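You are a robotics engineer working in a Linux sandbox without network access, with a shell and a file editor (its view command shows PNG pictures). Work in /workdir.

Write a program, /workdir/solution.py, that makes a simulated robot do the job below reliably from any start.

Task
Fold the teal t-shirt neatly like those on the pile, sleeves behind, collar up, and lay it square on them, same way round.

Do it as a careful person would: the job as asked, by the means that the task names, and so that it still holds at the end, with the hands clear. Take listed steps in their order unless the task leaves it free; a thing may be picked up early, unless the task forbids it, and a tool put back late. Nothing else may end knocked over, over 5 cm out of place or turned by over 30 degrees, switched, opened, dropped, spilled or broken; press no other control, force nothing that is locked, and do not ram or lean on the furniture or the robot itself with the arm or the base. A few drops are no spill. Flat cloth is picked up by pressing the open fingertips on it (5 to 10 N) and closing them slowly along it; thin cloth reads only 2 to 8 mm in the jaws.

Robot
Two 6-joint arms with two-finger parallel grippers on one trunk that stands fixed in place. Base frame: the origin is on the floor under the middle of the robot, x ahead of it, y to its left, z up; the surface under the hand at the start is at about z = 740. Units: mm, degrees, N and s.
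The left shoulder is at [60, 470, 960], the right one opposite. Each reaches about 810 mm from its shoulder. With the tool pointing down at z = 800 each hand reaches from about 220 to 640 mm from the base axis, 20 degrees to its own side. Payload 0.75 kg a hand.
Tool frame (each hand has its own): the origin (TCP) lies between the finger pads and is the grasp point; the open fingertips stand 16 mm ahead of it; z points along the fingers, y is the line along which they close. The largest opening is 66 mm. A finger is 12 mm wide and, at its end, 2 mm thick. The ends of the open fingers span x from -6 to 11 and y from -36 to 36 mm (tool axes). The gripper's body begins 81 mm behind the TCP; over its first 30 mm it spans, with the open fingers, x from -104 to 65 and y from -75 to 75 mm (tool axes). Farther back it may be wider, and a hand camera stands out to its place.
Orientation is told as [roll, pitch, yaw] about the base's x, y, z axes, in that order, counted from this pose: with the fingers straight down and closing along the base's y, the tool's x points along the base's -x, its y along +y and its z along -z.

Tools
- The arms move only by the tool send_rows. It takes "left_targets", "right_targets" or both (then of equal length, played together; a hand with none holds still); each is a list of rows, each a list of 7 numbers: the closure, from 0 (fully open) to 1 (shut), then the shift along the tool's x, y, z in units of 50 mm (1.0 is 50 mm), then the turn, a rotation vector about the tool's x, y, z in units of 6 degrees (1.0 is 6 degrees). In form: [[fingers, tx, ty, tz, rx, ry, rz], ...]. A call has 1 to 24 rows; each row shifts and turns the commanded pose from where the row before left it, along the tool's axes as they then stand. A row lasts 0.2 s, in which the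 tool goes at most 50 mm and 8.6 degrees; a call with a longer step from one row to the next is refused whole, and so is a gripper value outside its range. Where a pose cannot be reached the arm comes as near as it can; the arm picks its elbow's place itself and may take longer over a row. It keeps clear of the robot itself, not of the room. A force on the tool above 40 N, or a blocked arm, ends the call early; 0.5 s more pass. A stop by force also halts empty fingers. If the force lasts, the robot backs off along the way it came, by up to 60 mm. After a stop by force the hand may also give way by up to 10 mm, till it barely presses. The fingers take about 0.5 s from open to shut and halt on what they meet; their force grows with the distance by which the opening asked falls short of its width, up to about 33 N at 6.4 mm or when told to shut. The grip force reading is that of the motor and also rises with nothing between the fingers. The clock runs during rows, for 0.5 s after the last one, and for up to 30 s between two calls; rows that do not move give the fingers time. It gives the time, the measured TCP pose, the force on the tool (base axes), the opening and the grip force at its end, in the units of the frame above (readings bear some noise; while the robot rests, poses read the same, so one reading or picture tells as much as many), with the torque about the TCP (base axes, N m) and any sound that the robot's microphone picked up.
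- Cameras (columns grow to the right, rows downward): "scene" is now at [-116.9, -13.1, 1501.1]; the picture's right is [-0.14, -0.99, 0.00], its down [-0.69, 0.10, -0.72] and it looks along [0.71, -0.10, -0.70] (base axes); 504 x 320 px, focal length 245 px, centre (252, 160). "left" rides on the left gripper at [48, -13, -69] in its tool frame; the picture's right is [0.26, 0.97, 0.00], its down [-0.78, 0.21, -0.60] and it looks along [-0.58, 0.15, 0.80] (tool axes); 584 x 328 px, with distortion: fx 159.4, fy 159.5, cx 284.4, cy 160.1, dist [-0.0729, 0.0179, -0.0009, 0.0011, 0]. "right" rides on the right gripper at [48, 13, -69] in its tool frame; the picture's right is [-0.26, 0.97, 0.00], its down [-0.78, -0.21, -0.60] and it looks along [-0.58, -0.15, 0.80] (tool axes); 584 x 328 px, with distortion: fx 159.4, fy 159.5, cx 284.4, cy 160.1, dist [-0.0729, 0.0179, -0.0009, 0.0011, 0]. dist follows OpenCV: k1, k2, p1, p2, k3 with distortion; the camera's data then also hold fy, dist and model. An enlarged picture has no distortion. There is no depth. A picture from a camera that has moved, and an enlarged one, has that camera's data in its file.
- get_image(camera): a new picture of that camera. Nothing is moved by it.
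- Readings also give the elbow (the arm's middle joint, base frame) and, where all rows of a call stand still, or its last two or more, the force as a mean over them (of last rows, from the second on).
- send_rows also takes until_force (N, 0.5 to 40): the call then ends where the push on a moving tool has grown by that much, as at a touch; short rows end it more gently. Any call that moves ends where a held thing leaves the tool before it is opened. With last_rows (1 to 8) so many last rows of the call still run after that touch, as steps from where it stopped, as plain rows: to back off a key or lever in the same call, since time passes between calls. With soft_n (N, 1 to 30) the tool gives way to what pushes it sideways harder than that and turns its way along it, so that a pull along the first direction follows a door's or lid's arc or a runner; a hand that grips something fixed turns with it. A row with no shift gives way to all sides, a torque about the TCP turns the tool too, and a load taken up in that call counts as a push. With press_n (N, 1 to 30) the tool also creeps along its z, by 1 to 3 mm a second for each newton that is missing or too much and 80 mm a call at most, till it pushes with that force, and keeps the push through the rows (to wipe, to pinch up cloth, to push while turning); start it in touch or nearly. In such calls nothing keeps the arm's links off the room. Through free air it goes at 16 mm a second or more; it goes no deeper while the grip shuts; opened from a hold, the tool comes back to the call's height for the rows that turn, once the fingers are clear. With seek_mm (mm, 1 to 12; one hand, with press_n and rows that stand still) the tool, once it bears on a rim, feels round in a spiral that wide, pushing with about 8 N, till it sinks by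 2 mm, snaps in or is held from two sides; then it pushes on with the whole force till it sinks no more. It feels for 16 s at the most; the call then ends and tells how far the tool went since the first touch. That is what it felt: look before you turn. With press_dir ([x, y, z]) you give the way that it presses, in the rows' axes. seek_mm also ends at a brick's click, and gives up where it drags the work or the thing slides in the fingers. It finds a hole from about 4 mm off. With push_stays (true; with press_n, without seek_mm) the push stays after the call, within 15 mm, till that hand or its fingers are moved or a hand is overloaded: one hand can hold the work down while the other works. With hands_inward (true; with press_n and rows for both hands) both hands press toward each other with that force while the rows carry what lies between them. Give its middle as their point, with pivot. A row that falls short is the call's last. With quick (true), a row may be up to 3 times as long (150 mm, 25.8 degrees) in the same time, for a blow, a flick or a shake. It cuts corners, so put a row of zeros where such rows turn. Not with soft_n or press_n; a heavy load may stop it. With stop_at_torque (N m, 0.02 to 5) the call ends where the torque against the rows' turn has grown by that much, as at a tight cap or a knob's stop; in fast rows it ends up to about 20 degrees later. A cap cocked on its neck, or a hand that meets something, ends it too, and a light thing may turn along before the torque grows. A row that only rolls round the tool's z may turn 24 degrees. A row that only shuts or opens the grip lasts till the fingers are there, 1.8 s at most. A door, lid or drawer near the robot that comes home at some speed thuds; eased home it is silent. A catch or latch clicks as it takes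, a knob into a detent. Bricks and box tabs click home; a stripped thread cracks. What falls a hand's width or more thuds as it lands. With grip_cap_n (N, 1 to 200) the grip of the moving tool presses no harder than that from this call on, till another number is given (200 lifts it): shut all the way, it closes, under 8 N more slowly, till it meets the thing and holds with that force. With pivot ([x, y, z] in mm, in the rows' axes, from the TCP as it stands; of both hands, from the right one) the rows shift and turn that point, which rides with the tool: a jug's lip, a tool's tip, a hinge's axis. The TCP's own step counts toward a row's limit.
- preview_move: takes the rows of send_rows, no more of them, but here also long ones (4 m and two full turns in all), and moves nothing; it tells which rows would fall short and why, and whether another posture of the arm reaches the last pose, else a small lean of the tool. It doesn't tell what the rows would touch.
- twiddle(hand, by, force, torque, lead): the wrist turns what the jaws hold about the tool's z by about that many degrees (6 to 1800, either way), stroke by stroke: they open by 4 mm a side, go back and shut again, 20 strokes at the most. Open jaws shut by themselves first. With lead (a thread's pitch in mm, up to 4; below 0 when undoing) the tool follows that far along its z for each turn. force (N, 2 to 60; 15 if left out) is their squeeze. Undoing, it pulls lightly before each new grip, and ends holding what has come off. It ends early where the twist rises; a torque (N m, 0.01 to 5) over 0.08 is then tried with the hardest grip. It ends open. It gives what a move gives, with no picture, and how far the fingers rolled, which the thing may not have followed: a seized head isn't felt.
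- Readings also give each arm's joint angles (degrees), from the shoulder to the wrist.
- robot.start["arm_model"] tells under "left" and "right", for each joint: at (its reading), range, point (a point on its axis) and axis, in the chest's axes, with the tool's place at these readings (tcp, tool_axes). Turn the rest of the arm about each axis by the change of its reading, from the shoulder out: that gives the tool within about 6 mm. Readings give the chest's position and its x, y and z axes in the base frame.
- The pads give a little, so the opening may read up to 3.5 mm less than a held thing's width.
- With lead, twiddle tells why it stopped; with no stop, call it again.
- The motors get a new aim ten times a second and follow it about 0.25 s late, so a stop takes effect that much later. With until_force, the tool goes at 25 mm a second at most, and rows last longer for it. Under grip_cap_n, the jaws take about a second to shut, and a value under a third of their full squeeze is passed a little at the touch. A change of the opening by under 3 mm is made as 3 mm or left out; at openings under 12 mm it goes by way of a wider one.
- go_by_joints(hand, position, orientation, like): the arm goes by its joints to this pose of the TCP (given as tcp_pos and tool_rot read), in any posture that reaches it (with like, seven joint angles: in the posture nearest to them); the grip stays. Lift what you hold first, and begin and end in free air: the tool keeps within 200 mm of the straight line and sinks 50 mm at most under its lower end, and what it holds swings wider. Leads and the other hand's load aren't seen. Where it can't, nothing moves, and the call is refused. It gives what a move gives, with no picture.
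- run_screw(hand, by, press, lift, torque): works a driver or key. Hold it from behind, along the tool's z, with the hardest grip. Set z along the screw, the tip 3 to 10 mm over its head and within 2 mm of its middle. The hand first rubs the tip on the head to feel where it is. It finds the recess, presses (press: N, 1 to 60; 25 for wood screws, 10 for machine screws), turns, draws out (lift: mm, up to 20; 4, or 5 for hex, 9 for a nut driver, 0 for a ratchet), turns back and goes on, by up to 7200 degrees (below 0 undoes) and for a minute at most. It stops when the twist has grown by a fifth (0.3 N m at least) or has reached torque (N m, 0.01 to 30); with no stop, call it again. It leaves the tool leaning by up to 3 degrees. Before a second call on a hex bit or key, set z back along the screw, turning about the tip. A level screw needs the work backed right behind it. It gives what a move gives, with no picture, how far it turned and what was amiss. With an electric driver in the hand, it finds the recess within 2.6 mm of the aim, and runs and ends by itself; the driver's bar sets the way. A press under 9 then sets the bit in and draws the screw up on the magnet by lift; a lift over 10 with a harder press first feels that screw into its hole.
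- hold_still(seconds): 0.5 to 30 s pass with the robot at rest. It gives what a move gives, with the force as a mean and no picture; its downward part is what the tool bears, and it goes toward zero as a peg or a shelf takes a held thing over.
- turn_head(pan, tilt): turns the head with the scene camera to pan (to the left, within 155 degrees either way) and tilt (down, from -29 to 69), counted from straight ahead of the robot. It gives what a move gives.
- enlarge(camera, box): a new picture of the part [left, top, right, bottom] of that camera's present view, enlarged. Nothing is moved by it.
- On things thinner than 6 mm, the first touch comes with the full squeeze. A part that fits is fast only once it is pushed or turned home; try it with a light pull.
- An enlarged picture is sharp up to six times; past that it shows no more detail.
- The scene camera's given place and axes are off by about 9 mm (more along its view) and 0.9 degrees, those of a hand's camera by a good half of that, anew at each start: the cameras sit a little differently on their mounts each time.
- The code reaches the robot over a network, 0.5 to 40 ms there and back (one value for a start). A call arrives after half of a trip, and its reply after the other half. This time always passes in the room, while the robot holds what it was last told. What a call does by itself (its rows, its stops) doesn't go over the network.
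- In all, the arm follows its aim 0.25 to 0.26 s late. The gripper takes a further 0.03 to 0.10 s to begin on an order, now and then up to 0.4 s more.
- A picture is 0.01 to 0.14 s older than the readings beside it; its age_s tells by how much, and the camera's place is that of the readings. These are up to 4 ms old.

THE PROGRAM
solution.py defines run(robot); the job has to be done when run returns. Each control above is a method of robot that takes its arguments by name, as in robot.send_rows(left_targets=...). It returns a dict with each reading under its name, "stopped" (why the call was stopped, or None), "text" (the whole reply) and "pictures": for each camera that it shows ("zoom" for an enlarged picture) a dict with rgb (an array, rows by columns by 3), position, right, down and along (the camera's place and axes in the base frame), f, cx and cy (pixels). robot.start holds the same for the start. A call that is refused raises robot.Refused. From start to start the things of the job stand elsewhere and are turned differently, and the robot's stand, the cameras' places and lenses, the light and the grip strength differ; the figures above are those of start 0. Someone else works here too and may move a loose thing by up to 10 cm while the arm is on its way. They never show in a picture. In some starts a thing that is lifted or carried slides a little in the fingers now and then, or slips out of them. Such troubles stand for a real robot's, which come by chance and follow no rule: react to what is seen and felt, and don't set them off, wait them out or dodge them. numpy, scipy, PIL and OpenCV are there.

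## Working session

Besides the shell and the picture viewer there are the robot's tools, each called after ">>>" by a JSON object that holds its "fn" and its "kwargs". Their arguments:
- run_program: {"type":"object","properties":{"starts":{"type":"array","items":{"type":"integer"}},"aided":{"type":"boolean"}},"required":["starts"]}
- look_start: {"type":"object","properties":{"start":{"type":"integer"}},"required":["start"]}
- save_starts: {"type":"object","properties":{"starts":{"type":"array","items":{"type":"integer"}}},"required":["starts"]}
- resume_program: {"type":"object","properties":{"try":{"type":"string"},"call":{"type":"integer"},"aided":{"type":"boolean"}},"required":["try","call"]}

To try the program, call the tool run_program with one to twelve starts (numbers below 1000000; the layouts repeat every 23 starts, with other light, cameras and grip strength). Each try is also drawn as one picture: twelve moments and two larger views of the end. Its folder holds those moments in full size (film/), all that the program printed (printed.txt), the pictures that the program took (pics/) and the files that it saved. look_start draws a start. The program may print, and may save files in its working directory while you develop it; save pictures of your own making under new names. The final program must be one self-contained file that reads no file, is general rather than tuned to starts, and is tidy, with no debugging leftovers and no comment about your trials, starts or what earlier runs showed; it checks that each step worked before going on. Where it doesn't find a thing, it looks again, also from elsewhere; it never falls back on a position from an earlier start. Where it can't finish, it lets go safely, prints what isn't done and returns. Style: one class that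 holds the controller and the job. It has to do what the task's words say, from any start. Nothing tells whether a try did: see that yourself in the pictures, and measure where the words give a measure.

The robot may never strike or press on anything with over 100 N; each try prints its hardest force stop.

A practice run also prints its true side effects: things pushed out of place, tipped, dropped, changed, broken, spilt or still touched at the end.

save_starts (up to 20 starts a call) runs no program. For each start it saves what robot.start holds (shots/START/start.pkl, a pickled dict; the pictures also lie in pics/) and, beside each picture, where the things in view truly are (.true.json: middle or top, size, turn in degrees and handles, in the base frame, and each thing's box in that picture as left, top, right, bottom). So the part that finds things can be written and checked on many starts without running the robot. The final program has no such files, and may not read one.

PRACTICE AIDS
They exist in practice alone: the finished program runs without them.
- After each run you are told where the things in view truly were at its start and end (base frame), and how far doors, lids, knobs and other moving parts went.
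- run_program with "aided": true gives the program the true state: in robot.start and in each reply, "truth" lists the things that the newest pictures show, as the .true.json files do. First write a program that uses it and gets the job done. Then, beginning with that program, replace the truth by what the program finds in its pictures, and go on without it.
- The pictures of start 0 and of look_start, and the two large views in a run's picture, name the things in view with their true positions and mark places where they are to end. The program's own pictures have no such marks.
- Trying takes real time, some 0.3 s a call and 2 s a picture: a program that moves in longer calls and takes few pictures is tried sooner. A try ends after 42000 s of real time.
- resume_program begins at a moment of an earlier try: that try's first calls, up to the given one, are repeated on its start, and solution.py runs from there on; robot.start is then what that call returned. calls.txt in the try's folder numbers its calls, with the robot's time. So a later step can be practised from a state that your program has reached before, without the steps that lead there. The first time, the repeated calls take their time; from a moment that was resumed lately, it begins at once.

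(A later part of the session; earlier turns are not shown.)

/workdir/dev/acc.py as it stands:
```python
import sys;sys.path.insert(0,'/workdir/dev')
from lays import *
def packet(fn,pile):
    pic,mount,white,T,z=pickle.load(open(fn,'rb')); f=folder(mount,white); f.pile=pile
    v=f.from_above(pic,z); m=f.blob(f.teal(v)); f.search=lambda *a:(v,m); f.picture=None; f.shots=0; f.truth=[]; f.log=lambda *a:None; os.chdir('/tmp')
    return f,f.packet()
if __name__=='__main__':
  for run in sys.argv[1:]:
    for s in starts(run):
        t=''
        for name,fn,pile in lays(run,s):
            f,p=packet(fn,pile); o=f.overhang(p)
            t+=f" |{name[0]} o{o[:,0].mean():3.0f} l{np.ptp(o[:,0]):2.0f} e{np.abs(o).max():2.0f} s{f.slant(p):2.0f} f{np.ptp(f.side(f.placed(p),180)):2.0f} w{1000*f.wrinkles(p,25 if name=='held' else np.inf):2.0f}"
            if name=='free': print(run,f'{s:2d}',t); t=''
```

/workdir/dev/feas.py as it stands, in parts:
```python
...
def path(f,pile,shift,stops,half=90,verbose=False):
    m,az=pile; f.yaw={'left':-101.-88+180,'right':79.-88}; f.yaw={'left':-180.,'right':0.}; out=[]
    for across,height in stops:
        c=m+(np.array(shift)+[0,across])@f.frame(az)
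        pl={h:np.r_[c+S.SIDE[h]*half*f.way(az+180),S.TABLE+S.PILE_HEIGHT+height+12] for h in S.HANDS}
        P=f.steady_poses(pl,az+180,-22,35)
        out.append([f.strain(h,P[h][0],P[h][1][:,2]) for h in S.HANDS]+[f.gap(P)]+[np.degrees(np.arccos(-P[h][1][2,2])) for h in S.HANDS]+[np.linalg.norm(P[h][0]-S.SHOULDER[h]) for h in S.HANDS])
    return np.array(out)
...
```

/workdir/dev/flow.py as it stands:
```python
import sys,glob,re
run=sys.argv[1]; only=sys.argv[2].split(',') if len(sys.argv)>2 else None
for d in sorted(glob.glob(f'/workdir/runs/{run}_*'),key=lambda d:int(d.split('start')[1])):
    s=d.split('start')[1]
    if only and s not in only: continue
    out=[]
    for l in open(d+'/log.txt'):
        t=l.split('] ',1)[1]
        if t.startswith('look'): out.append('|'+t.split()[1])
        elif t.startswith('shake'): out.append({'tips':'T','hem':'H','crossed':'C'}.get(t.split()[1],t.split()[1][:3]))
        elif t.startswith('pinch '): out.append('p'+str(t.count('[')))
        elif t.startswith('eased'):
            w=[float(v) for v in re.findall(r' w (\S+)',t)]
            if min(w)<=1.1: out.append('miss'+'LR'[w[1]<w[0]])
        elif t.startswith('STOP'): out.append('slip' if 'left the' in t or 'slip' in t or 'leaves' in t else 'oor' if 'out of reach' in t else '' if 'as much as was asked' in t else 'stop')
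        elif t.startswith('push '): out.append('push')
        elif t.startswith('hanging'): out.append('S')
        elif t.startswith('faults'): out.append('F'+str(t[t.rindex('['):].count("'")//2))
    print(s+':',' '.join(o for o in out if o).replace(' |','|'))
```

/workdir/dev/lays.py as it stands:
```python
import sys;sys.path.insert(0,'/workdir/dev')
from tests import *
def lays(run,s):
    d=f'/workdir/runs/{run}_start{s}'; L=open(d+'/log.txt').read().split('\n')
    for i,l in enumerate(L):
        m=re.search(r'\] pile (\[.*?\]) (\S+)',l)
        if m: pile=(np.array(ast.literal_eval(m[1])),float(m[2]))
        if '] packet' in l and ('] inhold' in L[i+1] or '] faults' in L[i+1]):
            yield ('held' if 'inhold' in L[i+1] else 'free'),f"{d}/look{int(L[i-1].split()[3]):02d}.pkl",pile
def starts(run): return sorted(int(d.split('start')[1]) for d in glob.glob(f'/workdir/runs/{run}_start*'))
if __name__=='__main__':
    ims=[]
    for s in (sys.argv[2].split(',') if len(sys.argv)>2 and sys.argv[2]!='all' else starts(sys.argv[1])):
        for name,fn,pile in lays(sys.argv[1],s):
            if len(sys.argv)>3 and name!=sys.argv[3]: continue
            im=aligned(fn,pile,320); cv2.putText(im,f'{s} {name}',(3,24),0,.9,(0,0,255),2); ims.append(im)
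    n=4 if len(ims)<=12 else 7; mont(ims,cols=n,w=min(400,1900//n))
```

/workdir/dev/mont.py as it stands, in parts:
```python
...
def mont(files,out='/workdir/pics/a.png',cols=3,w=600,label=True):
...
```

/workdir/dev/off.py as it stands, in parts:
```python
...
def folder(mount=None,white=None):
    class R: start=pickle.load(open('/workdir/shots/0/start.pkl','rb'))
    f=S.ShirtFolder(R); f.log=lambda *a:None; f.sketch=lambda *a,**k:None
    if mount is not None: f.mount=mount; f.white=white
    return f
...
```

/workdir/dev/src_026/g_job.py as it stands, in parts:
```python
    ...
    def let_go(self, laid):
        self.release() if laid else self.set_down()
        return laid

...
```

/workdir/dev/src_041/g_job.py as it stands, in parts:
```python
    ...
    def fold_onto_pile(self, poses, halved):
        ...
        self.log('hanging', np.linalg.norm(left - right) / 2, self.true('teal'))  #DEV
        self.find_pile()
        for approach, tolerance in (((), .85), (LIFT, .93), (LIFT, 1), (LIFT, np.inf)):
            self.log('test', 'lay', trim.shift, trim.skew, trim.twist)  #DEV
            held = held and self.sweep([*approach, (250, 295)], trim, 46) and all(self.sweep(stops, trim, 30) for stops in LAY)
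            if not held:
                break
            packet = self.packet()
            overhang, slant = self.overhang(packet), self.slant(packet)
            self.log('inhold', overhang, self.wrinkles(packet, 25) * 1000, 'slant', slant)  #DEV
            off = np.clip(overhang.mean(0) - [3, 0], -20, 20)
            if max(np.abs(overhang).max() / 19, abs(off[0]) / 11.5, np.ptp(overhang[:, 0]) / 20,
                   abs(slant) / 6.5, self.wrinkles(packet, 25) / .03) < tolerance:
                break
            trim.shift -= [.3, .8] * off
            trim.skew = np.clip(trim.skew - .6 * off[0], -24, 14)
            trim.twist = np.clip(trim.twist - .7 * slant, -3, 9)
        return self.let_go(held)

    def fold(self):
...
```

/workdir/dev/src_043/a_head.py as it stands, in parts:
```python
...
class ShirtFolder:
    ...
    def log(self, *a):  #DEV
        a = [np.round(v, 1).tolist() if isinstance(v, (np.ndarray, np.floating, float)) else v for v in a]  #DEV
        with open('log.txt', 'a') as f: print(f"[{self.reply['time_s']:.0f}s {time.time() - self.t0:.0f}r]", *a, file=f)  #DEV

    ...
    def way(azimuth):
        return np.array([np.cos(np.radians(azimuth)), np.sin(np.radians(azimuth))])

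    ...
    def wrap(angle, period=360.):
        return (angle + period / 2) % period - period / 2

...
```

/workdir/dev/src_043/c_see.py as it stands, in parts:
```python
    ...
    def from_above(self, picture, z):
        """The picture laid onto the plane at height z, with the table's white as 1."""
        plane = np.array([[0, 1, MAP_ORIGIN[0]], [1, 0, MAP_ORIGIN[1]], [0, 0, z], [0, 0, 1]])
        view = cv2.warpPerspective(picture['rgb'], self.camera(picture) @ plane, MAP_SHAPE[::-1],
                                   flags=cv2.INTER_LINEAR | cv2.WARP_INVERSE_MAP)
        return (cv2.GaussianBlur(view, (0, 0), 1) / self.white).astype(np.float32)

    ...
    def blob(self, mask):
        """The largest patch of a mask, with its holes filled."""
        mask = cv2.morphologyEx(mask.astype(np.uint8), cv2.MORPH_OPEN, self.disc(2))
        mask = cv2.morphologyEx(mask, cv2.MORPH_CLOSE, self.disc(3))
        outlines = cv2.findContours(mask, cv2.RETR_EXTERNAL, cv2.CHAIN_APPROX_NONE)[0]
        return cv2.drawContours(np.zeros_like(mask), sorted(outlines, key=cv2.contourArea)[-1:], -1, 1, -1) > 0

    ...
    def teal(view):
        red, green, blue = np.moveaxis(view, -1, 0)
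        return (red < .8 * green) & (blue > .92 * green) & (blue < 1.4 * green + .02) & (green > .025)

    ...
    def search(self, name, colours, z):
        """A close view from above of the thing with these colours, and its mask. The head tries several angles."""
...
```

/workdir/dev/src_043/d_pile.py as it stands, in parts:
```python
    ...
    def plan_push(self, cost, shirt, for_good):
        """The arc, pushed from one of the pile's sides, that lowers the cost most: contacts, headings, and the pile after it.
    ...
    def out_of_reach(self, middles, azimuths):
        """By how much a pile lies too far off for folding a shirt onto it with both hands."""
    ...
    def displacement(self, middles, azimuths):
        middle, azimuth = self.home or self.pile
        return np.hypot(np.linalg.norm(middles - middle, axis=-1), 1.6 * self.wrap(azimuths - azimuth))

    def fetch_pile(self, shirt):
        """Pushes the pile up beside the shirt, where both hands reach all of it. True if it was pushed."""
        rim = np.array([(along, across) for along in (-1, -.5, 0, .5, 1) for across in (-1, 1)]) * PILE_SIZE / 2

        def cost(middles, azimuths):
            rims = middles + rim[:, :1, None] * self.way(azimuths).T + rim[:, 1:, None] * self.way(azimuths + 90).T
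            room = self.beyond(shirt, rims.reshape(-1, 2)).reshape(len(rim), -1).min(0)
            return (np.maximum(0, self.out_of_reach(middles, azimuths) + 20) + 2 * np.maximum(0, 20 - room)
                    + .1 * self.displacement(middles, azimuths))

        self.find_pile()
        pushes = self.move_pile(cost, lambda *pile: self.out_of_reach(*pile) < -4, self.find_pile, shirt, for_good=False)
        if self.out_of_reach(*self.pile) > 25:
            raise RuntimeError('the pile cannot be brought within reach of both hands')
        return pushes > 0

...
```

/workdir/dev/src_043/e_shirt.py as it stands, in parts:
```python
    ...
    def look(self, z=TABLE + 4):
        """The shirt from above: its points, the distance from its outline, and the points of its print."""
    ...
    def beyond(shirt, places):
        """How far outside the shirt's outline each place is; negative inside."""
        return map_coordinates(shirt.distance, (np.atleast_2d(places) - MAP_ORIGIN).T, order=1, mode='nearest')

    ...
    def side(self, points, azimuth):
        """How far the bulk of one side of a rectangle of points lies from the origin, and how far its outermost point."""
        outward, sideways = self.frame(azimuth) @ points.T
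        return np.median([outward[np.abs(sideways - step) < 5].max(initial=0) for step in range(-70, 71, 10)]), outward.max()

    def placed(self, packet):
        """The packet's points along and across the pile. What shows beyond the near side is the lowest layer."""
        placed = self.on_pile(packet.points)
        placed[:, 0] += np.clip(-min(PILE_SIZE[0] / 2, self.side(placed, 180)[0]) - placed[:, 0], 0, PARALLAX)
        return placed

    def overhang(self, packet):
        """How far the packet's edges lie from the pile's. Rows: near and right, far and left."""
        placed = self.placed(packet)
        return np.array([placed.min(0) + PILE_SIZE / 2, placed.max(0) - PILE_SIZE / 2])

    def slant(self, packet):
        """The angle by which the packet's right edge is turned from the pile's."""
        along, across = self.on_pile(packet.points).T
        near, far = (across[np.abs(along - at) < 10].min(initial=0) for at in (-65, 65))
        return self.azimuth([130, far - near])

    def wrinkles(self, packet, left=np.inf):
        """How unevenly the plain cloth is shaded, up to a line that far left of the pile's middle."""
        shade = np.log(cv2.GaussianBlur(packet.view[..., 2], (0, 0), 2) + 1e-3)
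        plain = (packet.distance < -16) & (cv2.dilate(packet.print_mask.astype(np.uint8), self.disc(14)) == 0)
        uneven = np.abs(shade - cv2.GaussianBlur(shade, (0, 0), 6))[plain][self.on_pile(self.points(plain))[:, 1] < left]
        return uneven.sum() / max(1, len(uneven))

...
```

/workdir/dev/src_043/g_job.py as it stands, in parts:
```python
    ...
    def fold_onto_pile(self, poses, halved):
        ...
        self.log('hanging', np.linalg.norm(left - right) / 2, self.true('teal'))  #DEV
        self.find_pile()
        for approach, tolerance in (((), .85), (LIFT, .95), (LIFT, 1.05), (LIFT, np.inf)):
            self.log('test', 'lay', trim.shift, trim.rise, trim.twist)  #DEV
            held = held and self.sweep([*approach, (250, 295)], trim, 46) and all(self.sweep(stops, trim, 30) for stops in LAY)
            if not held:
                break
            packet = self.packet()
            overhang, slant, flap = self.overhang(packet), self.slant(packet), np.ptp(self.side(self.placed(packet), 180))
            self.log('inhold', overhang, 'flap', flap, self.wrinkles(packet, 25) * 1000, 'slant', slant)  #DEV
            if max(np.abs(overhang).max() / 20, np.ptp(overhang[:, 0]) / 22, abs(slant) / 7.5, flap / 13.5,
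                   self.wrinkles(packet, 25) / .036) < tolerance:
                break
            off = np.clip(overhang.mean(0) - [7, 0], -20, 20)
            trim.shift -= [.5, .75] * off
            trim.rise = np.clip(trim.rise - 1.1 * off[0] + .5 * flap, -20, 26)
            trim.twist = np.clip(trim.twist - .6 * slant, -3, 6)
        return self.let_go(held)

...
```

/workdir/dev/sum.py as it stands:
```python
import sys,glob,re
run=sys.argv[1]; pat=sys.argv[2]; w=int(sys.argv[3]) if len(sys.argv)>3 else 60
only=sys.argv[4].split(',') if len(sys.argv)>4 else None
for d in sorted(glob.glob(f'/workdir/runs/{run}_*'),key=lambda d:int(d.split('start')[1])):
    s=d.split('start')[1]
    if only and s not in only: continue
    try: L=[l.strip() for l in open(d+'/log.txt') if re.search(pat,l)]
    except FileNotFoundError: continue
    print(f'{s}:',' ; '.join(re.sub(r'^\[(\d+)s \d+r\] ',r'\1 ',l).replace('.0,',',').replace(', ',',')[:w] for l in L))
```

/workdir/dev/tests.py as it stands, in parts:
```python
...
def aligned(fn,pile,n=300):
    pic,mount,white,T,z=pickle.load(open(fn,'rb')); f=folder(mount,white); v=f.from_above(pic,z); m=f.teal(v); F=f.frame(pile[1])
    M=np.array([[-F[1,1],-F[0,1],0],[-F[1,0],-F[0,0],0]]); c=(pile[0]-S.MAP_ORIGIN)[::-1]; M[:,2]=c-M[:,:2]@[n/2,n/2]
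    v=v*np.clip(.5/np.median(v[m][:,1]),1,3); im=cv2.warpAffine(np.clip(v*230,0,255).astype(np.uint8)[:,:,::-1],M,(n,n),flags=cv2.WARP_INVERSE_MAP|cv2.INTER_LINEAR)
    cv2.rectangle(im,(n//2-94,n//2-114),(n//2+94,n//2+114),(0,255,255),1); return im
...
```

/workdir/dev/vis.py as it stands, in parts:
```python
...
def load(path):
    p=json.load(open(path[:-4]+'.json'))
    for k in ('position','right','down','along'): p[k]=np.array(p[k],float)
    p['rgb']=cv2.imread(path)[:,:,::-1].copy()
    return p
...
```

View /workdir/pics/a.png

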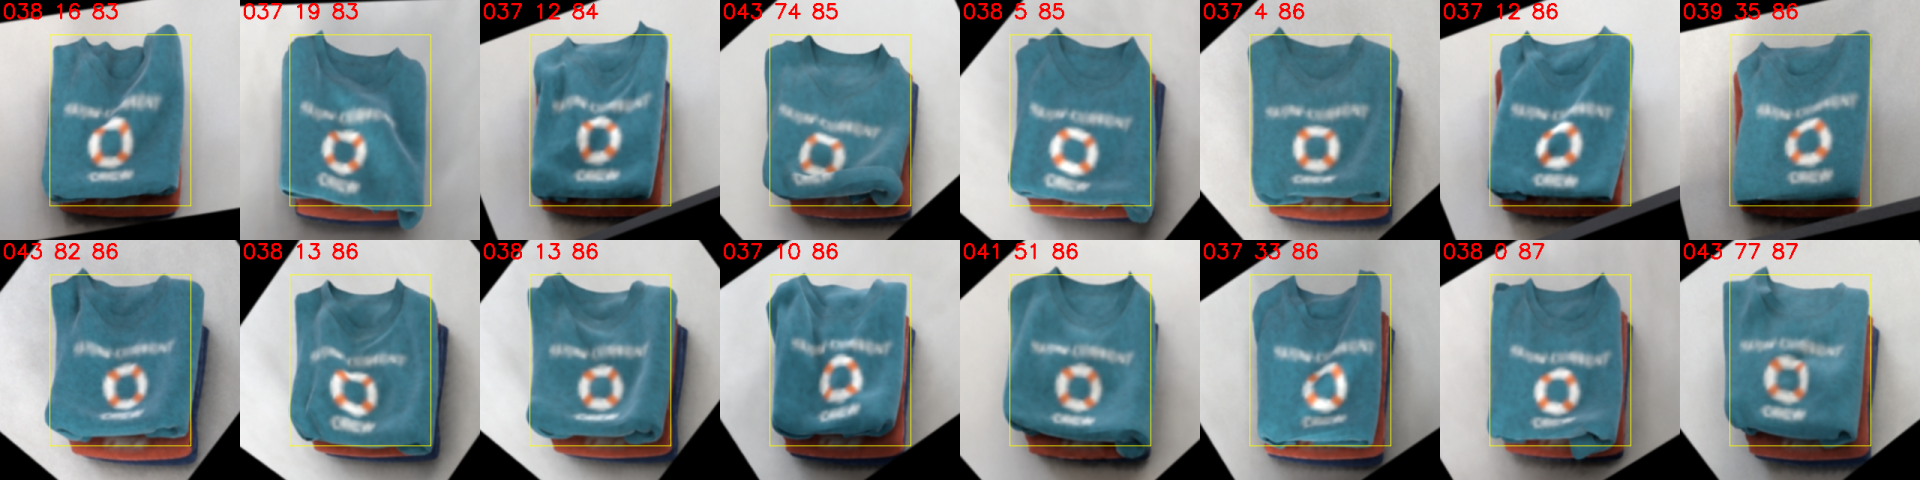

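```bash
cd /workdir && cat > dev/plan2.py <<'E'
import sys;sys.path.insert(0,'/workdir/dev')
from acc import *
import pickle
C={}
for run in ('037','038','039','041','043'):
    for s in starts(run):
        L=open(f'/workdir/runs/{run}_start{s}/log.txt').read().split('\n'); plan=None
        for i,l in enumerate(L):
            m=re.search(r'\] pile (\[.*?\]) (\S+)',l)
            if m:
                pile=(np.array(ast.literal_eval(m[1])),float(m[2]))
                if plan: C.setdefault(s%23,[]).append((fn,home,plan,pile)); break
            if '] look' in l: fn=f"/workdir/runs/{run}_start{s}/look{int(l.split()[3]):02d}.pkl"
            m=re.search(r'\] push (\[.*?\]) (\[.*?\]) (\S+) (\S+) (\[.*?\]) (\S+)',l)
            if m: plan=(np.array(ast.literal_eval(m[5])),float(m[6])); home=pile
            if '] hanging' in l: break
r=lambda p:f'({p[0][0]:.0f},{p[0][1]:.0f},{p[1]:.0f})'
for k in sorted(C):
    fn,home,plan,pile=C[k][-1]; pic,mount,white,T,z=pickle.load(open(fn,'rb')); f=folder(mount,white); f.pile=home; f.home=None; f.near=S.NEAREST; f.table=np.ones(S.MAP_SHAPE,bool)
    v=f.from_above(pic,z); m=f.blob(f.teal(v)); f.search=lambda *a:(v,m); f.picture=None; f.shots=0; f.truth=[]; f.log=lambda *a:None; os.chdir('/tmp'); shirt=f.look()
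    rim = np.array([(along, across) for along in (-1, -.5, 0, .5, 1) for across in (-1, 1)]) * S.PILE_SIZE / 2; out=[]
    for w in (.5,1.5):
        def cost(middles, azimuths):
            rims = middles + rim[:, :1, None] * f.way(azimuths).T + rim[:, 1:, None] * f.way(azimuths + 90).T
            room = f.beyond(shirt, rims.reshape(-1, 2)).reshape(len(rim), -1).min(0)
            return (np.maximum(0, f.out_of_reach(middles, azimuths) + 20) + 2 * np.maximum(0, 20 - room) + .1 * f.displacement(middles, azimuths)+w*np.maximum(0,-12-azimuths))
        p=f.plan_push(cost,shirt,False); out.append(r(p[2])+f' {f.out_of_reach(*p[2]):.0f} h{p[1][0]:.0f}' if p else None)
    print(f'L{k:2d}',r(home),'plan',r(plan),'got',*[r(c[3]) for c in C[k]],'| new',*out)
E
python3 dev/plan2.py
```

```text
L 0 (340,-357,1) plan (373,-212,-26) got (388,-215,-31) (380,-213,-25) (384,-208,-30) | new (354,-178,-9) -22 h91 (354,-178,-9) -22 h91
L 1 (320,-268,-14) plan (339,-201,-17) got (339,-192,-12) (333,-185,-7) (340,-192,-15) | new (338,-191,-12) -20 h76 (338,-191,-12) -20 h76
L 3 (406,-272,22) plan (382,-150,-0) got (381,-155,-1) (382,-155,-1) | new (382,-150,0) -21 h111 (382,-150,0) -21 h111
L 4 (448,-316,-19) plan (502,-215,-42) got (505,-224,-42) (508,-214,-40) (506,-217,-42) | new (468,-145,-12) -23 h72 (468,-145,-12) -23 h72
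L 5 (359,-408,0) plan (415,-218,-32) got (430,-231,-50) (409,-218,-36) (420,-219,-42) | new (379,-174,-9) -20 h90 (379,-174,-9) -20 h90
L 6 (442,-386,19) plan (436,-170,-16) got (463,-194,-30) (459,-193,-34) (430,-171,-14) | new (429,-165,-12) -20 h108 (422,-155,-9) -24 h108
L 8 (424,-380,-10) plan (493,-210,-39) got (502,-204,-43) (492,-208,-41) (498,-212,-39) | new (464,-144,-10) -21 h80 (464,-144,-10) -21 h80
L 9 (389,-246,9) plan (379,-146,3) got (387,-139,1) (387,-153,0) (386,-152,0) (388,-146,1) | new (379,-147,3) -20 h98 (379,-147,3) -20 h98
L10 (534,-303,-11) plan (424,-247,-41) got (419,-234,-36) (415,-238,-34) (416,-241,-34) (415,-242,-34) | new (424,-247,-41) -15 h166 (424,-247,-41) -15 h166
L11 (429,-177,-10) plan (432,-157,-10) got (434,-152,-4) | new (433,-157,-10) -20 h80 (433,-157,-10) -20 h80
L12 (325,-253,11) plan (326,-164,-11) got (329,-165,-21) (328,-175,-13) (329,-163,-19) (333,-160,-23) | new (326,-163,-11) -20 h99 (326,-163,-11) -20 h99
L13 (444,-356,-24) plan (511,-233,-49) got (518,-243,-53) (523,-252,-54) (522,-242,-53) | new (477,-147,-11) -17 h67 (477,-147,-11) -17 h67
L15 (420,-283,32) plan (379,-146,3) got (383,-142,-6) (385,-139,-6) | new (379,-146,3) -20 h120 (379,-146,3) -20 h120
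L16 (383,-324,29) plan (344,-161,-2) got (351,-153,-8) (346,-153,-4) (341,-150,-1) | new (344,-161,-1) -24 h117 (344,-161,-1) -24 h117
L17 (467,-317,14) plan (467,-148,-13) got (466,-141,-16) (467,-138,-18) | new (463,-143,-10) -24 h103 (463,-143,-10) -24 h103
L18 (423,-257,9) plan (420,-148,-4) got (409,-136,7) (405,-125,6) (432,-142,-11) | new (420,-148,-4) -21 h98 (420,-148,-4) -21 h98
L19 (464,-215,19) plan (451,-126,-1) got (461,-133,-1) (462,-136,0) (458,-130,0) | new (451,-126,-1) -22 h107 (451,-126,-1) -22 h107
L20 (526,-336,-20) plan (421,-261,-49) got (400,-260,-33) | new (414,-243,-41) -21 h158 (414,-243,-41) -21 h158
L21 (349,-276,18) plan (339,-172,-5) got (343,-170,-9) | new (339,-173,-5) -22 h106 (339,-173,-5) -22 h106
L22 (423,-276,11) plan (411,-142,-0) got (400,-139,3) | new (411,-142,-0) -20 h100 (411,-142,-0) -20 h100
```

```bash
cd /workdir && cat > dev/acc3.py <<'E'
import sys;sys.path.insert(0,'/workdir/dev')
from acc import *
R=[]
for run in sys.argv[1:]:
    for s in starts(run):
        for name,fn,pile in lays(run,s):
            if name!='held': continue
            f,p=packet(fn,pile); P=f.placed(p); R.append((P[P[:,1]<-20,0].max()-P[np.abs(P[:,1]-15)<15,0].max(),np.ptp(f.side(P,0)),f.overhang(p)[1,0],run,s,fn,pile))
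R.sort(key=lambda r:-r[0]); print(len(R),np.percentile([r[0] for r in R],[10,25,50,75,90])); ims=[]
for r in R[:32]:
    im=aligned(r[5],r[6],320); cv2.putText(im,f'{r[3][1:]}.{r[4]} {r[0]:.0f} {r[1]:.0f} {r[2]:.0f}',(3,310),0,.9,(0,0,255),2); ims.append(im)
os.chdir('/workdir'); mont(ims,cols=8,w=220)
E
python3 dev/acc3.py 037 038 039 041 043
```

```text
115 [-3.04239769  3.44641915  9.53494401 20.78849848 26.27314536]
```

View /workdir/pics/a.png

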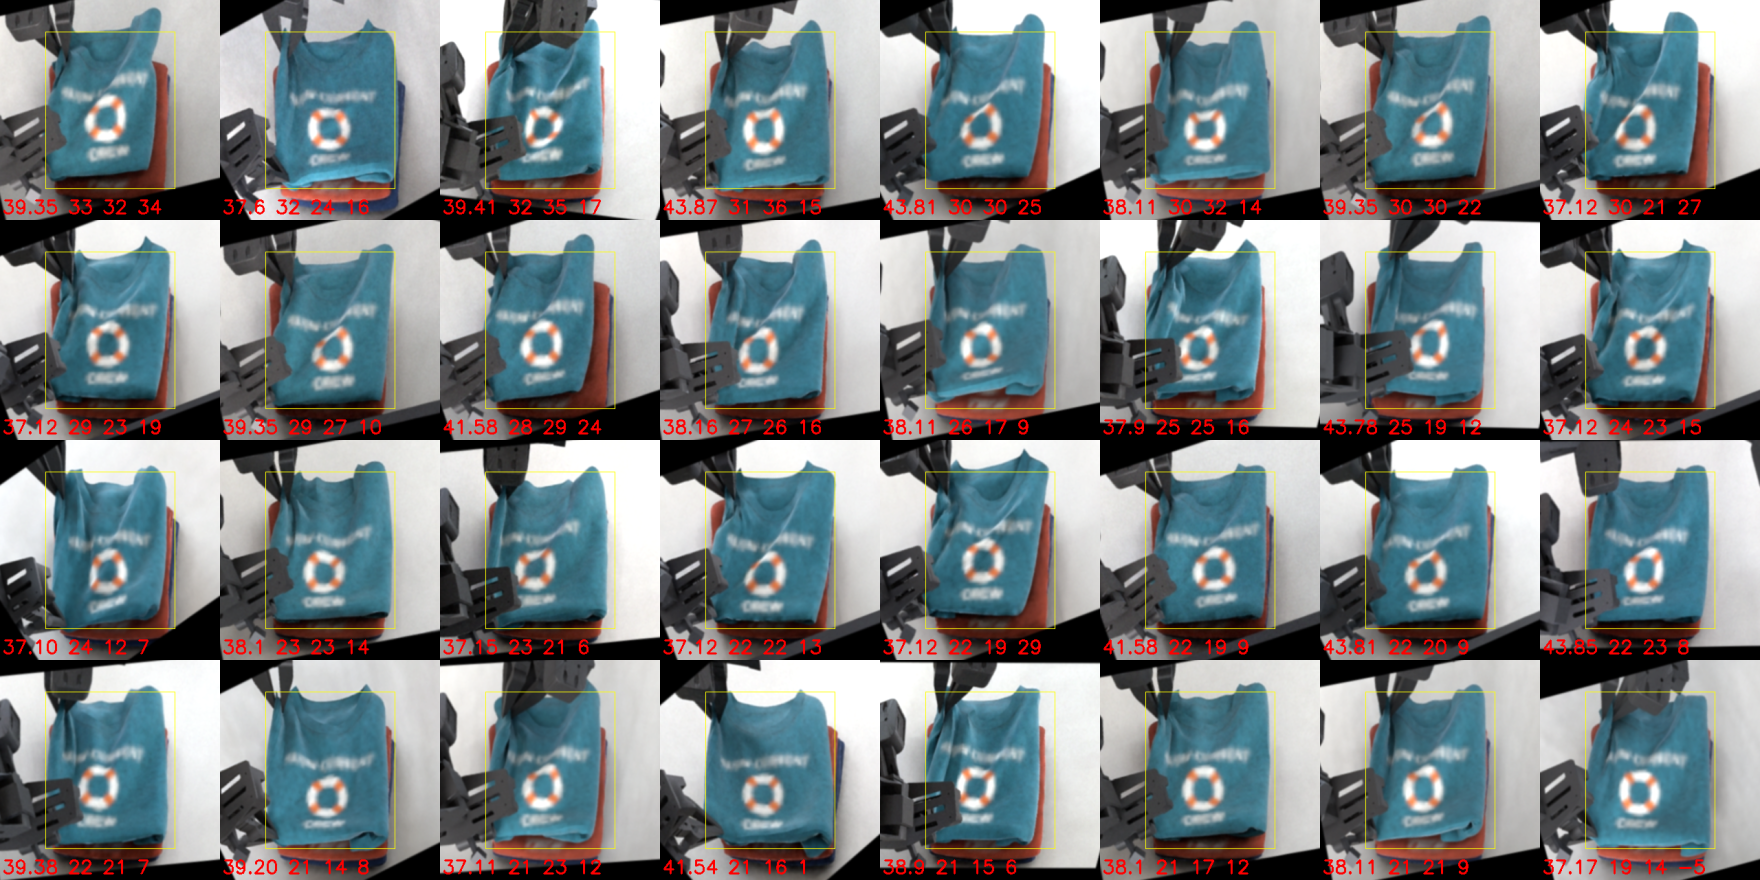

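```bash
cd /workdir && python3 - <<'E'
p='dev/src/g_job.py'; s=open(p).read()
old=s[s.index("            overhang, slant, flap ="):s.index("        return self.let_go(held)")]
new='''            overhang, slant = self.overhang(packet), self.slant(packet)
            flap, shoulder = (np.ptp(self.side(self.placed(packet), turn)) for turn in (180, 0))
            self.log('inhold', overhang, 'flap', flap, shoulder, self.wrinkles(packet, 25) * 1000, 'slant', slant)  #DEV
            if max(np.abs(overhang).max() / 20, np.ptp(overhang[:, 0]) / 22, abs(slant) / 7, flap / 13.5, shoulder / 29,
                   self.wrinkles(packet, 25) / .036) < tolerance:
                break
            off = np.clip(overhang.mean(0) - [6, 0], -20, 20)
            trim.shift -= [.35, .75] * off
            trim.rise = np.clip(trim.rise - .8 * off[0] + .25 * flap, -20, 26)
            trim.twist = np.clip(trim.twist - .6 * slant, -3, 6)
'''
open(p,'w').write(s.replace(old,new).replace("rise=2)","rise=0)"))
p='dev/src/d_pile.py'; s=open(p).read()
s=s.replace('''                    + .1 * self.displacement(middles, azimuths))''','''                    + .5 * np.maximum(0, -12 - self.wrap(azimuths)) + .1 * self.displacement(middles, azimuths))''')
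s=s.replace('''"""Pushes the pile up beside the shirt, where both hands reach all of it. True if it was pushed."""''','''"""Pushes the pile up beside the shirt, where both hands reach all of it, best with its collar ahead. True if it was pushed."""''')
open(p,'w').write(s)
E
sh dev/build.sh; timeout 500 python3 dev/mock2.py 2>&1 | grep -E "inhold|Error|Not done|push" | head
```

```text
1021 solution.py
[161] push [329.0, -450.0] [329.0, -278.0] 89.0 79.0 [359.0, -180.0] -11.0
[206] inhold [[-98.0, 252.0], [40.0, 306.0]] flap 212.0 155.0 0.0 slant 0.0
[218] inhold [[19.0, -51.0], [15.0, -6.0]] flap 0.0 22.0 27.331638 slant -11.0
[232] inhold [[19.0, -51.0], [15.0, -6.0]] flap 0.0 22.0 27.331638 slant -11.0
[244] inhold [[19.0, -51.0], [15.0, -6.0]] flap 0.0 22.0 27.331638 slant -11.0
[252] push [364.0, -88.0] [331.0, -258.0] 260.0 270.0 [343.0, -359.0] 0.0
[271] push [364.0, -88.0] [331.0, -258.0] 260.0 270.0 [343.0, -359.0] -0.0
[289] push [364.0, -88.0] [331.0, -258.0] 260.0 270.0 [343.0, -359.0] -0.0
[307] push [364.0, -88.0] [331.0, -258.0] 260.0 270.0 [343.0, -359.0] -0.0
[326] push [364.0, -88.0] [331.0, -258.0] 260.0 270.0 [343.0, -359.0] -0.0
```

>>> {"fn": "run_program", "kwargs": {"starts": [92,96,97,100,105,98,112,104,102,120,123,128]}}

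```text
start 92: the program ran to its end; ended at 192 s after 133 calls; force stops 0; side effects: none; picture: runs/044_start92/film.png
truly, at the start (base frame, mm): teal crew t-shirt middle [446.0, 159.0, 768.0], its own corners (two of the hem, then the upper outer ends) [[381.0, 168.0, 742.0], [421.0, 85.0, 742.0], [455.0, 63.0, 741.0], [391.0, 234.0, 741.0]], the middle of its top edge [547.0, 152.0, 742.0], 21% lying open; folded red crew t-shirt middle [342.0, -359.0, 771.0], turned -90.0 degrees; folded blue crew t-shirt middle [353.0, -367.0, 750.0], turned -92.0 degrees
truly, at the end (base frame, mm): teal crew t-shirt middle [359.0, -354.0, 792.0], its own corners (two of the hem, then the upper outer ends) [[478.0, -312.0, 783.0], [437.0, -358.0, 783.0], [356.0, -305.0, 782.0], [407.0, -396.0, 793.0]], the middle of its top edge [472.0, -355.0, 787.0], 28% lying open; folded red crew t-shirt middle [364.0, -358.0, 771.0], turned -89.0 degrees; folded blue crew t-shirt middle [375.0, -363.0, 750.0], turned -91.0 degrees

start 96: the program ran to its end; ended at 184 s after 132 calls; force stops 0; side effects: none; picture: runs/044_start96/film.png
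truly, at the start (base frame, mm): teal crew t-shirt middle [335.0, 49.0, 768.0], its own corners (two of the hem, then the upper outer ends) [[272.0, 66.0, 742.0], [301.0, -21.0, 742.0], [332.0, -48.0, 741.0], [290.0, 131.0, 741.0]], the middle of its top edge [435.0, 30.0, 742.0], 21% lying open; folded red crew t-shirt middle [453.0, -315.0, 771.0], turned -110.0 degrees; folded blue crew t-shirt middle [458.0, -323.0, 750.0], turned -113.0 degrees
truly, at the end (base frame, mm): teal crew t-shirt middle [432.0, -326.0, 792.0], its own corners (two of the hem, then the upper outer ends) [[566.0, -321.0, 782.0], [515.0, -372.0, 783.0], [478.0, -302.0, 783.0], [433.0, -380.0, 790.0]], the middle of its top edge [536.0, -346.0, 789.0], 28% lying open; folded red crew t-shirt middle [438.0, -330.0, 771.0], turned -112.0 degrees

start 97: the program ran to its end; ended at 194 s after 138 calls; force stops 0; side effects: none; picture: runs/044_start97/film.png
truly, at the start (base frame, mm): teal crew t-shirt middle [416.0, 44.0, 768.0], its own corners (two of the hem, then the upper outer ends) [[351.0, 49.0, 742.0], [397.0, -31.0, 742.0], [432.0, -51.0, 741.0], [357.0, 116.0, 741.0]], the middle of its top edge [518.0, 44.0, 742.0], 21% lying open; folded red crew t-shirt middle [360.0, -413.0, 771.0], turned -90.0 degrees; folded blue crew t-shirt middle [371.0, -422.0, 750.0], turned -93.0 degrees
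truly, at the end (base frame, mm): teal crew t-shirt middle [345.0, -413.0, 793.0], its own corners (two of the hem, then the upper outer ends) [[457.0, -381.0, 783.0], [422.0, -465.0, 783.0], [345.0, -394.0, 787.0], [389.0, -445.0, 786.0]], the middle of its top edge [459.0, -432.0, 784.0], 30% lying open; folded red crew t-shirt middle [353.0, -417.0, 771.0], turned -99.0 degrees; folded blue crew t-shirt middle [364.0, -426.0, 750.0], turned -101.0 degrees

start 100: the program ran to its end; ended at 190 s after 138 calls; force stops 0; side effects: none; picture: runs/044_start100/film.png
truly, at the start (base frame, mm): teal crew t-shirt middle [411.0, 115.0, 768.0], its own corners (two of the hem, then the upper outer ends) [[346.0, 117.0, 742.0], [395.0, 39.0, 742.0], [431.0, 20.0, 741.0], [349.0, 184.0, 741.0]], the middle of its top edge [513.0, 119.0, 742.0], 20% lying open; folded red crew t-shirt middle [430.0, -385.0, 771.0], turned -101.0 degrees; folded blue crew t-shirt middle [438.0, -399.0, 750.0], turned -104.0 degrees
truly, at the end (base frame, mm): teal crew t-shirt middle [428.0, -382.0, 790.0], its own corners (two of the hem, then the upper outer ends) [[536.0, -339.0, 776.0], [516.0, -426.0, 783.0], [455.0, -354.0, 783.0], [461.0, -415.0, 789.0]], the middle of its top edge [540.0, -394.0, 787.0], 29% lying open; folded red crew t-shirt middle [426.0, -404.0, 771.0], turned -101.0 degrees; folded blue crew t-shirt middle [441.0, -397.0, 750.0], turned -103.0 degrees

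start 105: the program ran to its end; ended at 204 s after 146 calls; force stops 0; side effects: none; picture: runs/044_start105/film.png
truly, at the start (base frame, mm): teal crew t-shirt middle [439.0, 66.0, 768.0], its own corners (two of the hem, then the upper outer ends) [[384.0, 102.0, 742.0], [385.0, 10.0, 742.0], [406.0, -25.0, 741.0], [422.0, 158.0, 741.0]], the middle of its top edge [528.0, 16.0, 742.0], 20% lying open; folded red crew t-shirt middle [450.0, -357.0, 771.0], turned -115.0 degrees; folded blue crew t-shirt middle [455.0, -363.0, 750.0], turned -117.0 degrees
truly, at the end (base frame, mm): teal crew t-shirt middle [408.0, -354.0, 793.0], its own corners (two of the hem, then the upper outer ends) [[526.0, -342.0, 783.0], [492.0, -390.0, 783.0], [394.0, -321.0, 783.0], [444.0, -396.0, 790.0]], the middle of its top edge [518.0, -370.0, 789.0], 29% lying open; folded red crew t-shirt middle [412.0, -356.0, 771.0], turned -101.0 degrees; folded blue crew t-shirt middle [424.0, -365.0, 750.0], turned -103.0 degrees
Not done: the pile is not back in its place

start 98: the program ran to its end; ended at 201 s after 138 calls; force stops 0; side effects: none; picture: runs/044_start98/film.png
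truly, at the start (base frame, mm): teal crew t-shirt middle [325.0, 105.0, 768.0], its own corners (two of the hem, then the upper outer ends) [[267.0, 136.0, 742.0], [277.0, 45.0, 742.0], [301.0, 11.0, 741.0], [299.0, 195.0, 741.0]], the middle of its top edge [419.0, 64.0, 742.0], 20% lying open
truly, at the end (base frame, mm): teal crew t-shirt middle [427.0, -397.0, 793.0], its own corners (two of the hem, then the upper outer ends) [[513.0, -319.0, 786.0], [507.0, -387.0, 783.0], [428.0, -351.0, 783.0], [471.0, -413.0, 791.0]], the middle of its top edge [540.0, -362.0, 784.0], 29% lying open; folded red crew t-shirt middle [436.0, -395.0, 771.0], turned -75.0 degrees; folded blue crew t-shirt middle [449.0, -390.0, 750.0], turned -77.0 degrees

start 112: the program ran to its end; ended at 295 s after 215 calls; force stops 0; side effects: crew pile was pushed out of place; picture: runs/044_start112/film.png
truly, at the start (base frame, mm): teal crew t-shirt middle [550.0, 114.0, 768.0], its own corners (two of the hem, then the upper outer ends) [[491.0, 141.0, 742.0], [505.0, 51.0, 742.0], [530.0, 19.0, 741.0], [520.0, 202.0, 741.0]], the middle of its top edge [645.0, 77.0, 742.0], 21% lying open
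truly, at the end (base frame, mm): teal crew t-shirt middle [501.0, -362.0, 793.0], its own corners (two of the hem, then the upper outer ends) [[601.0, -281.0, 783.0], [594.0, -346.0, 783.0], [483.0, -318.0, 783.0], [547.0, -383.0, 792.0]], the middle of its top edge [609.0, -335.0, 792.0], 28% lying open; folded red crew t-shirt middle [504.0, -361.0, 771.0], turned -72.0 degrees; folded blue crew t-shirt middle [506.0, -361.0, 750.0], turned -74.0 degrees
Not done: the pile is not back in its place

start 104: the program ran to its end; ended at 201 s after 137 calls; force stops 0; side effects: none; picture: runs/044_start104/film.png
truly, at the start (base frame, mm): teal crew t-shirt middle [439.0, 64.0, 768.0], its own corners (two of the hem, then the upper outer ends) [[374.0, 65.0, 742.0], [424.0, -11.0, 742.0], [461.0, -30.0, 741.0], [375.0, 132.0, 741.0]], the middle of its top edge [541.0, 71.0, 742.0], 20% lying open; folded red crew t-shirt middle [327.0, -251.0, 771.0], turned -80.0 degrees; folded blue crew t-shirt middle [341.0, -251.0, 750.0], turned -83.0 degrees
truly, at the end (base frame, mm): teal crew t-shirt middle [317.0, -247.0, 794.0], its own corners (two of the hem, then the upper outer ends) [[412.0, -184.0, 783.0], [403.0, -234.0, 784.0], [350.0, -195.0, 783.0], [330.0, -297.0, 796.0]], the middle of its top edge [425.0, -225.0, 784.0], 26% lying open

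start 102: the program ran to its end; ended at 232 s after 166 calls; force stops 0; side effects: none; picture: runs/044_start102/film.png
truly, at the start (base frame, mm): teal crew t-shirt middle [557.0, 186.0, 768.0], its own corners (two of the hem, then the upper outer ends) [[498.0, 214.0, 742.0], [511.0, 123.0, 742.0], [537.0, 91.0, 741.0], [527.0, 274.0, 741.0]], the middle of its top edge [652.0, 149.0, 742.0], 21% lying open
truly, at the end (base frame, mm): teal crew t-shirt middle [544.0, -289.0, 796.0], its own corners (two of the hem, then the upper outer ends) [[641.0, -268.0, 783.0], [611.0, -291.0, 793.0], [594.0, -220.0, 783.0], [577.0, -324.0, 799.0]], the middle of its top edge [660.0, -311.0, 783.0], 27% lying open; yellow wide-footed mug middle [3.0, 737.0, 772.0], turned 30.0 degrees

start 120: the program ran to its end; ended at 218 s after 151 calls; force stops 0; side effects: none; picture: runs/044_start120/film.png
truly, at the start (base frame, mm): teal crew t-shirt middle [416.0, 44.0, 768.0], its own corners (two of the hem, then the upper outer ends) [[351.0, 49.0, 742.0], [397.0, -31.0, 742.0], [432.0, -51.0, 741.0], [357.0, 116.0, 741.0]], the middle of its top edge [518.0, 44.0, 742.0], 21% lying open; folded red crew t-shirt middle [360.0, -413.0, 771.0], turned -90.0 degrees; folded blue crew t-shirt middle [371.0, -422.0, 750.0], turned -93.0 degrees
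truly, at the end (base frame, mm): teal crew t-shirt middle [348.0, -419.0, 793.0], its own corners (two of the hem, then the upper outer ends) [[465.0, -393.0, 783.0], [422.0, -444.0, 783.0], [362.0, -374.0, 783.0], [391.0, -466.0, 792.0]], the middle of its top edge [460.0, -439.0, 786.0], 29% lying open; folded red crew t-shirt middle [349.0, -421.0, 771.0], turned -98.0 degrees; folded blue crew t-shirt middle [359.0, -431.0, 750.0], turned -101.0 degrees

start 123: the program ran to its end; ended at 221 s after 152 calls; force stops 0; side effects: none; picture: runs/044_start123/film.png
truly, at the start (base frame, mm): teal crew t-shirt middle [411.0, 115.0, 768.0], its own corners (two of the hem, then the upper outer ends) [[346.0, 117.0, 742.0], [395.0, 39.0, 742.0], [431.0, 20.0, 741.0], [349.0, 184.0, 741.0]], the middle of its top edge [513.0, 119.0, 742.0], 20% lying open; folded red crew t-shirt middle [430.0, -385.0, 771.0], turned -101.0 degrees; folded blue crew t-shirt middle [438.0, -399.0, 750.0], turned -104.0 degrees
truly, at the end (base frame, mm): teal crew t-shirt middle [445.0, -396.0, 792.0], its own corners (two of the hem, then the upper outer ends) [[562.0, -386.0, 783.0], [527.0, -445.0, 783.0], [452.0, -367.0, 782.0], [495.0, -438.0, 788.0]], the middle of its top edge [555.0, -409.0, 786.0], 29% lying open; folded red crew t-shirt middle [444.0, -409.0, 771.0], turned -99.0 degrees; folded blue crew t-shirt middle [459.0, -398.0, 750.0], turned -102.0 degrees

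start 128: the program ran to its end; ended at 202 s after 142 calls; force stops 0; side effects: none; picture: runs/044_start128/film.png
truly, at the start (base frame, mm): teal crew t-shirt middle [439.0, 66.0, 768.0], its own corners (two of the hem, then the upper outer ends) [[384.0, 102.0, 742.0], [385.0, 10.0, 742.0], [406.0, -25.0, 741.0], [422.0, 158.0, 741.0]], the middle of its top edge [528.0, 16.0, 742.0], 20% lying open; folded red crew t-shirt middle [450.0, -357.0, 771.0], turned -115.0 degrees
truly, at the end (base frame, mm): teal crew t-shirt middle [441.0, -354.0, 792.0], its own corners (two of the hem, then the upper outer ends) [[550.0, -360.0, 783.0], [505.0, -419.0, 783.0], [482.0, -333.0, 783.0], [464.0, -405.0, 791.0]], the middle of its top edge [549.0, -393.0, 782.0], 29% lying open; folded red crew t-shirt middle [437.0, -369.0, 771.0], turned -116.0 degrees; folded blue crew t-shirt middle [456.0, -353.0, 750.0], turned -117.0 degrees
```

```bash
cd /workdir && cp -r dev/src dev/src_044 2>/dev/null; python3 dev/flow.py 044; python3 dev/sum.py 044 'push |pile|packet' 200 112,105
```

```text
92: |1 T p2|2 H p2|3 p2 oor|4 push|5 p2 S|6|7 F0 push|8
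96: |1 T p2|2 H p2|3 p2 oor|4 push|5 p2 S|6|7 F0 push|8
97: |1 T p2|2 H p2|3 p2 oor|4 push|5 p2 S|6|7 F0 push|8
98: |1 T p2|2 H p2|3 p2 oor|4 push|5 p2 S|6|7 F0 push|8
100: |1 T p2|2 H p2|3 p2 oor|4 push|5 p2 S|6|7 F0 push|8
102: |1 p1 missR|2 T p2|3 H p2|4 p2 oor|5 push|6 p2 S|7|8|9 F0 push|10 push|11
104: |1 T p2|2 H p2|3 p2 oor|4 push|5 p2 S|6|7|8 F0 push|9
105: |1 T p2|2 H p2|3 p2 oor|4 push push|5 p2 S|6|7 F0 push|8
112: |1 T p2|2 H p2|3 p2 oor|4 push push push|5 p2 S|6|7 oor|8 F0 push|9 push|10 push|11 push|12 push|13 push|14
120: |1 T p2|2 H p2|3 p2 oor|4 push|5 p2 S|6|7|8|9 F0 push|10
123: |1 T p2|2 H p2|3 p2 oor|4 push|5 p2 S|6|7|8|9 F0 push|10
128: |1 T p2|2 H p2|3 p2 oor|4 push|5 p2 S|6|7|8 F0 push|9
105: 16 pile [446,-355.2] -22.9 [223.4,177.4] None None ; 16 pile [446,-355.0] -23.1 [223.2,177.4] None None ; 48 pile [446,-354.1] -24.0 [222.4,178.2] None None ; 105 pile [446,-354.1] -24.0 [222.3,178.3] None None ; 105 push [432,-447.7] [483.5,-254.4] 66.6 78.3 [478.8,-149.8] -11.7 ; 126 pile [481.4,-151.7] -8.1 [221.3,178.0] None None ; 126 push [591.2,-171.7] [571.3,-169.5] 171.7 171.3 [451.8,-147.3] -8.7 ; 141 pile [421.5,-143.1] -5.7 [222.3,177.7] None None ; 141 pile [421.5,-143.1] -5.7 [222.3,177.7] None None ; 158 pile [421.5,-143.1] -5.7 [222.4,177.6] None None ; 174 packet [416.7,-147.9] -9.6 None None ; 184 packet [421.3,-139.9] -5.2 None None ; 184 push [422.1,-51.2] [431.2,-253.6] 264.1 260.1 [423.9,-355.4] -9.9 ; 204 packet [408.4,-351.9] -8.0 None None
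112: 16 pile [526.6,-339.7] -18.7 [221.7,177.0] None None ; 16 pile [526.6,-339.6] -18.8 [221.6,177.1] None None ; 53 pile [526.6,-339.7] -18.7 [221.7,177.0] None None ; 111 pile [526.6,-339.0] -19.4 [220.9,177.6] None None ; 111 push [619,-409.5] [479.2,-349.4] 159.2 139.6 [409.1,-244.4] -40.4 ; 129 pile [390.6,-248.3] -25.5 [219,179.0] None None ; 129 push [381.6,-344.5] [426.3,-273.5] 66.1 78.1 [417.2,-167.8] -11.9 ; 146 pile [412.6,-171.6] -4.7 [221.4,177.1] None None ; 146 push [401,-262.5] [401.5,-252.5] 85.1 84.9 [414.3,-151.7] -5.1 ; 161 pile [415.2,-153.6] 0.6 [218.7,177.7] None None ; 161 pile [415.2,-153.6] 0.6 [218.7,177.7] None None ; 178 pile [415.2,-153.6] 0.6 [218.7,177.7] None None ; 195 packet [427,-148.5] 0.0 None None ; 207 packet [415.6,-155.0] 5.2 None None ; 216 packet [418.9,-152.8] 1.1 None None ; 216 push [384.9,-62.8] [421.1,-267.1] 271.4 287.4 [479.7,-355.1] 17.4 ; 237 packet [469.1,-367.0] 22.1 None None ; 237 push [348.9,-372.1] [419.5,-316.2] 19.2 2.4 [542.4,-345.6] 2.4 ; 249 packet [479.8,-364.8] 20.9 None None ; 249 push [359.5,-367.5] [420.1,-319.4] 18.0 3.6 [543.5,-346.2] 3.6 ; 260 packet [483.5,-363.5] 20.9 None None ; 260 push [363.4,-366.7] [419,-324.8] 18.0 4.8 [543,-348.9] 4.8 ; 272 packet [499.8,-358.4] 20.4 None None ; 272 push [379.8,-361.0] [420,-331.5] 17.5 7.9 [545.1,-348.9] 7.9 ; 284 packet [500.6,-357.7] 20.6 None None ; 284 push [380.6,-360.7] [420.7,-331.1] 17.7 8.1 [545.9,-348.1] 8.1 ; 295 packet [501.9,-357.5] 20.6 None None
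```

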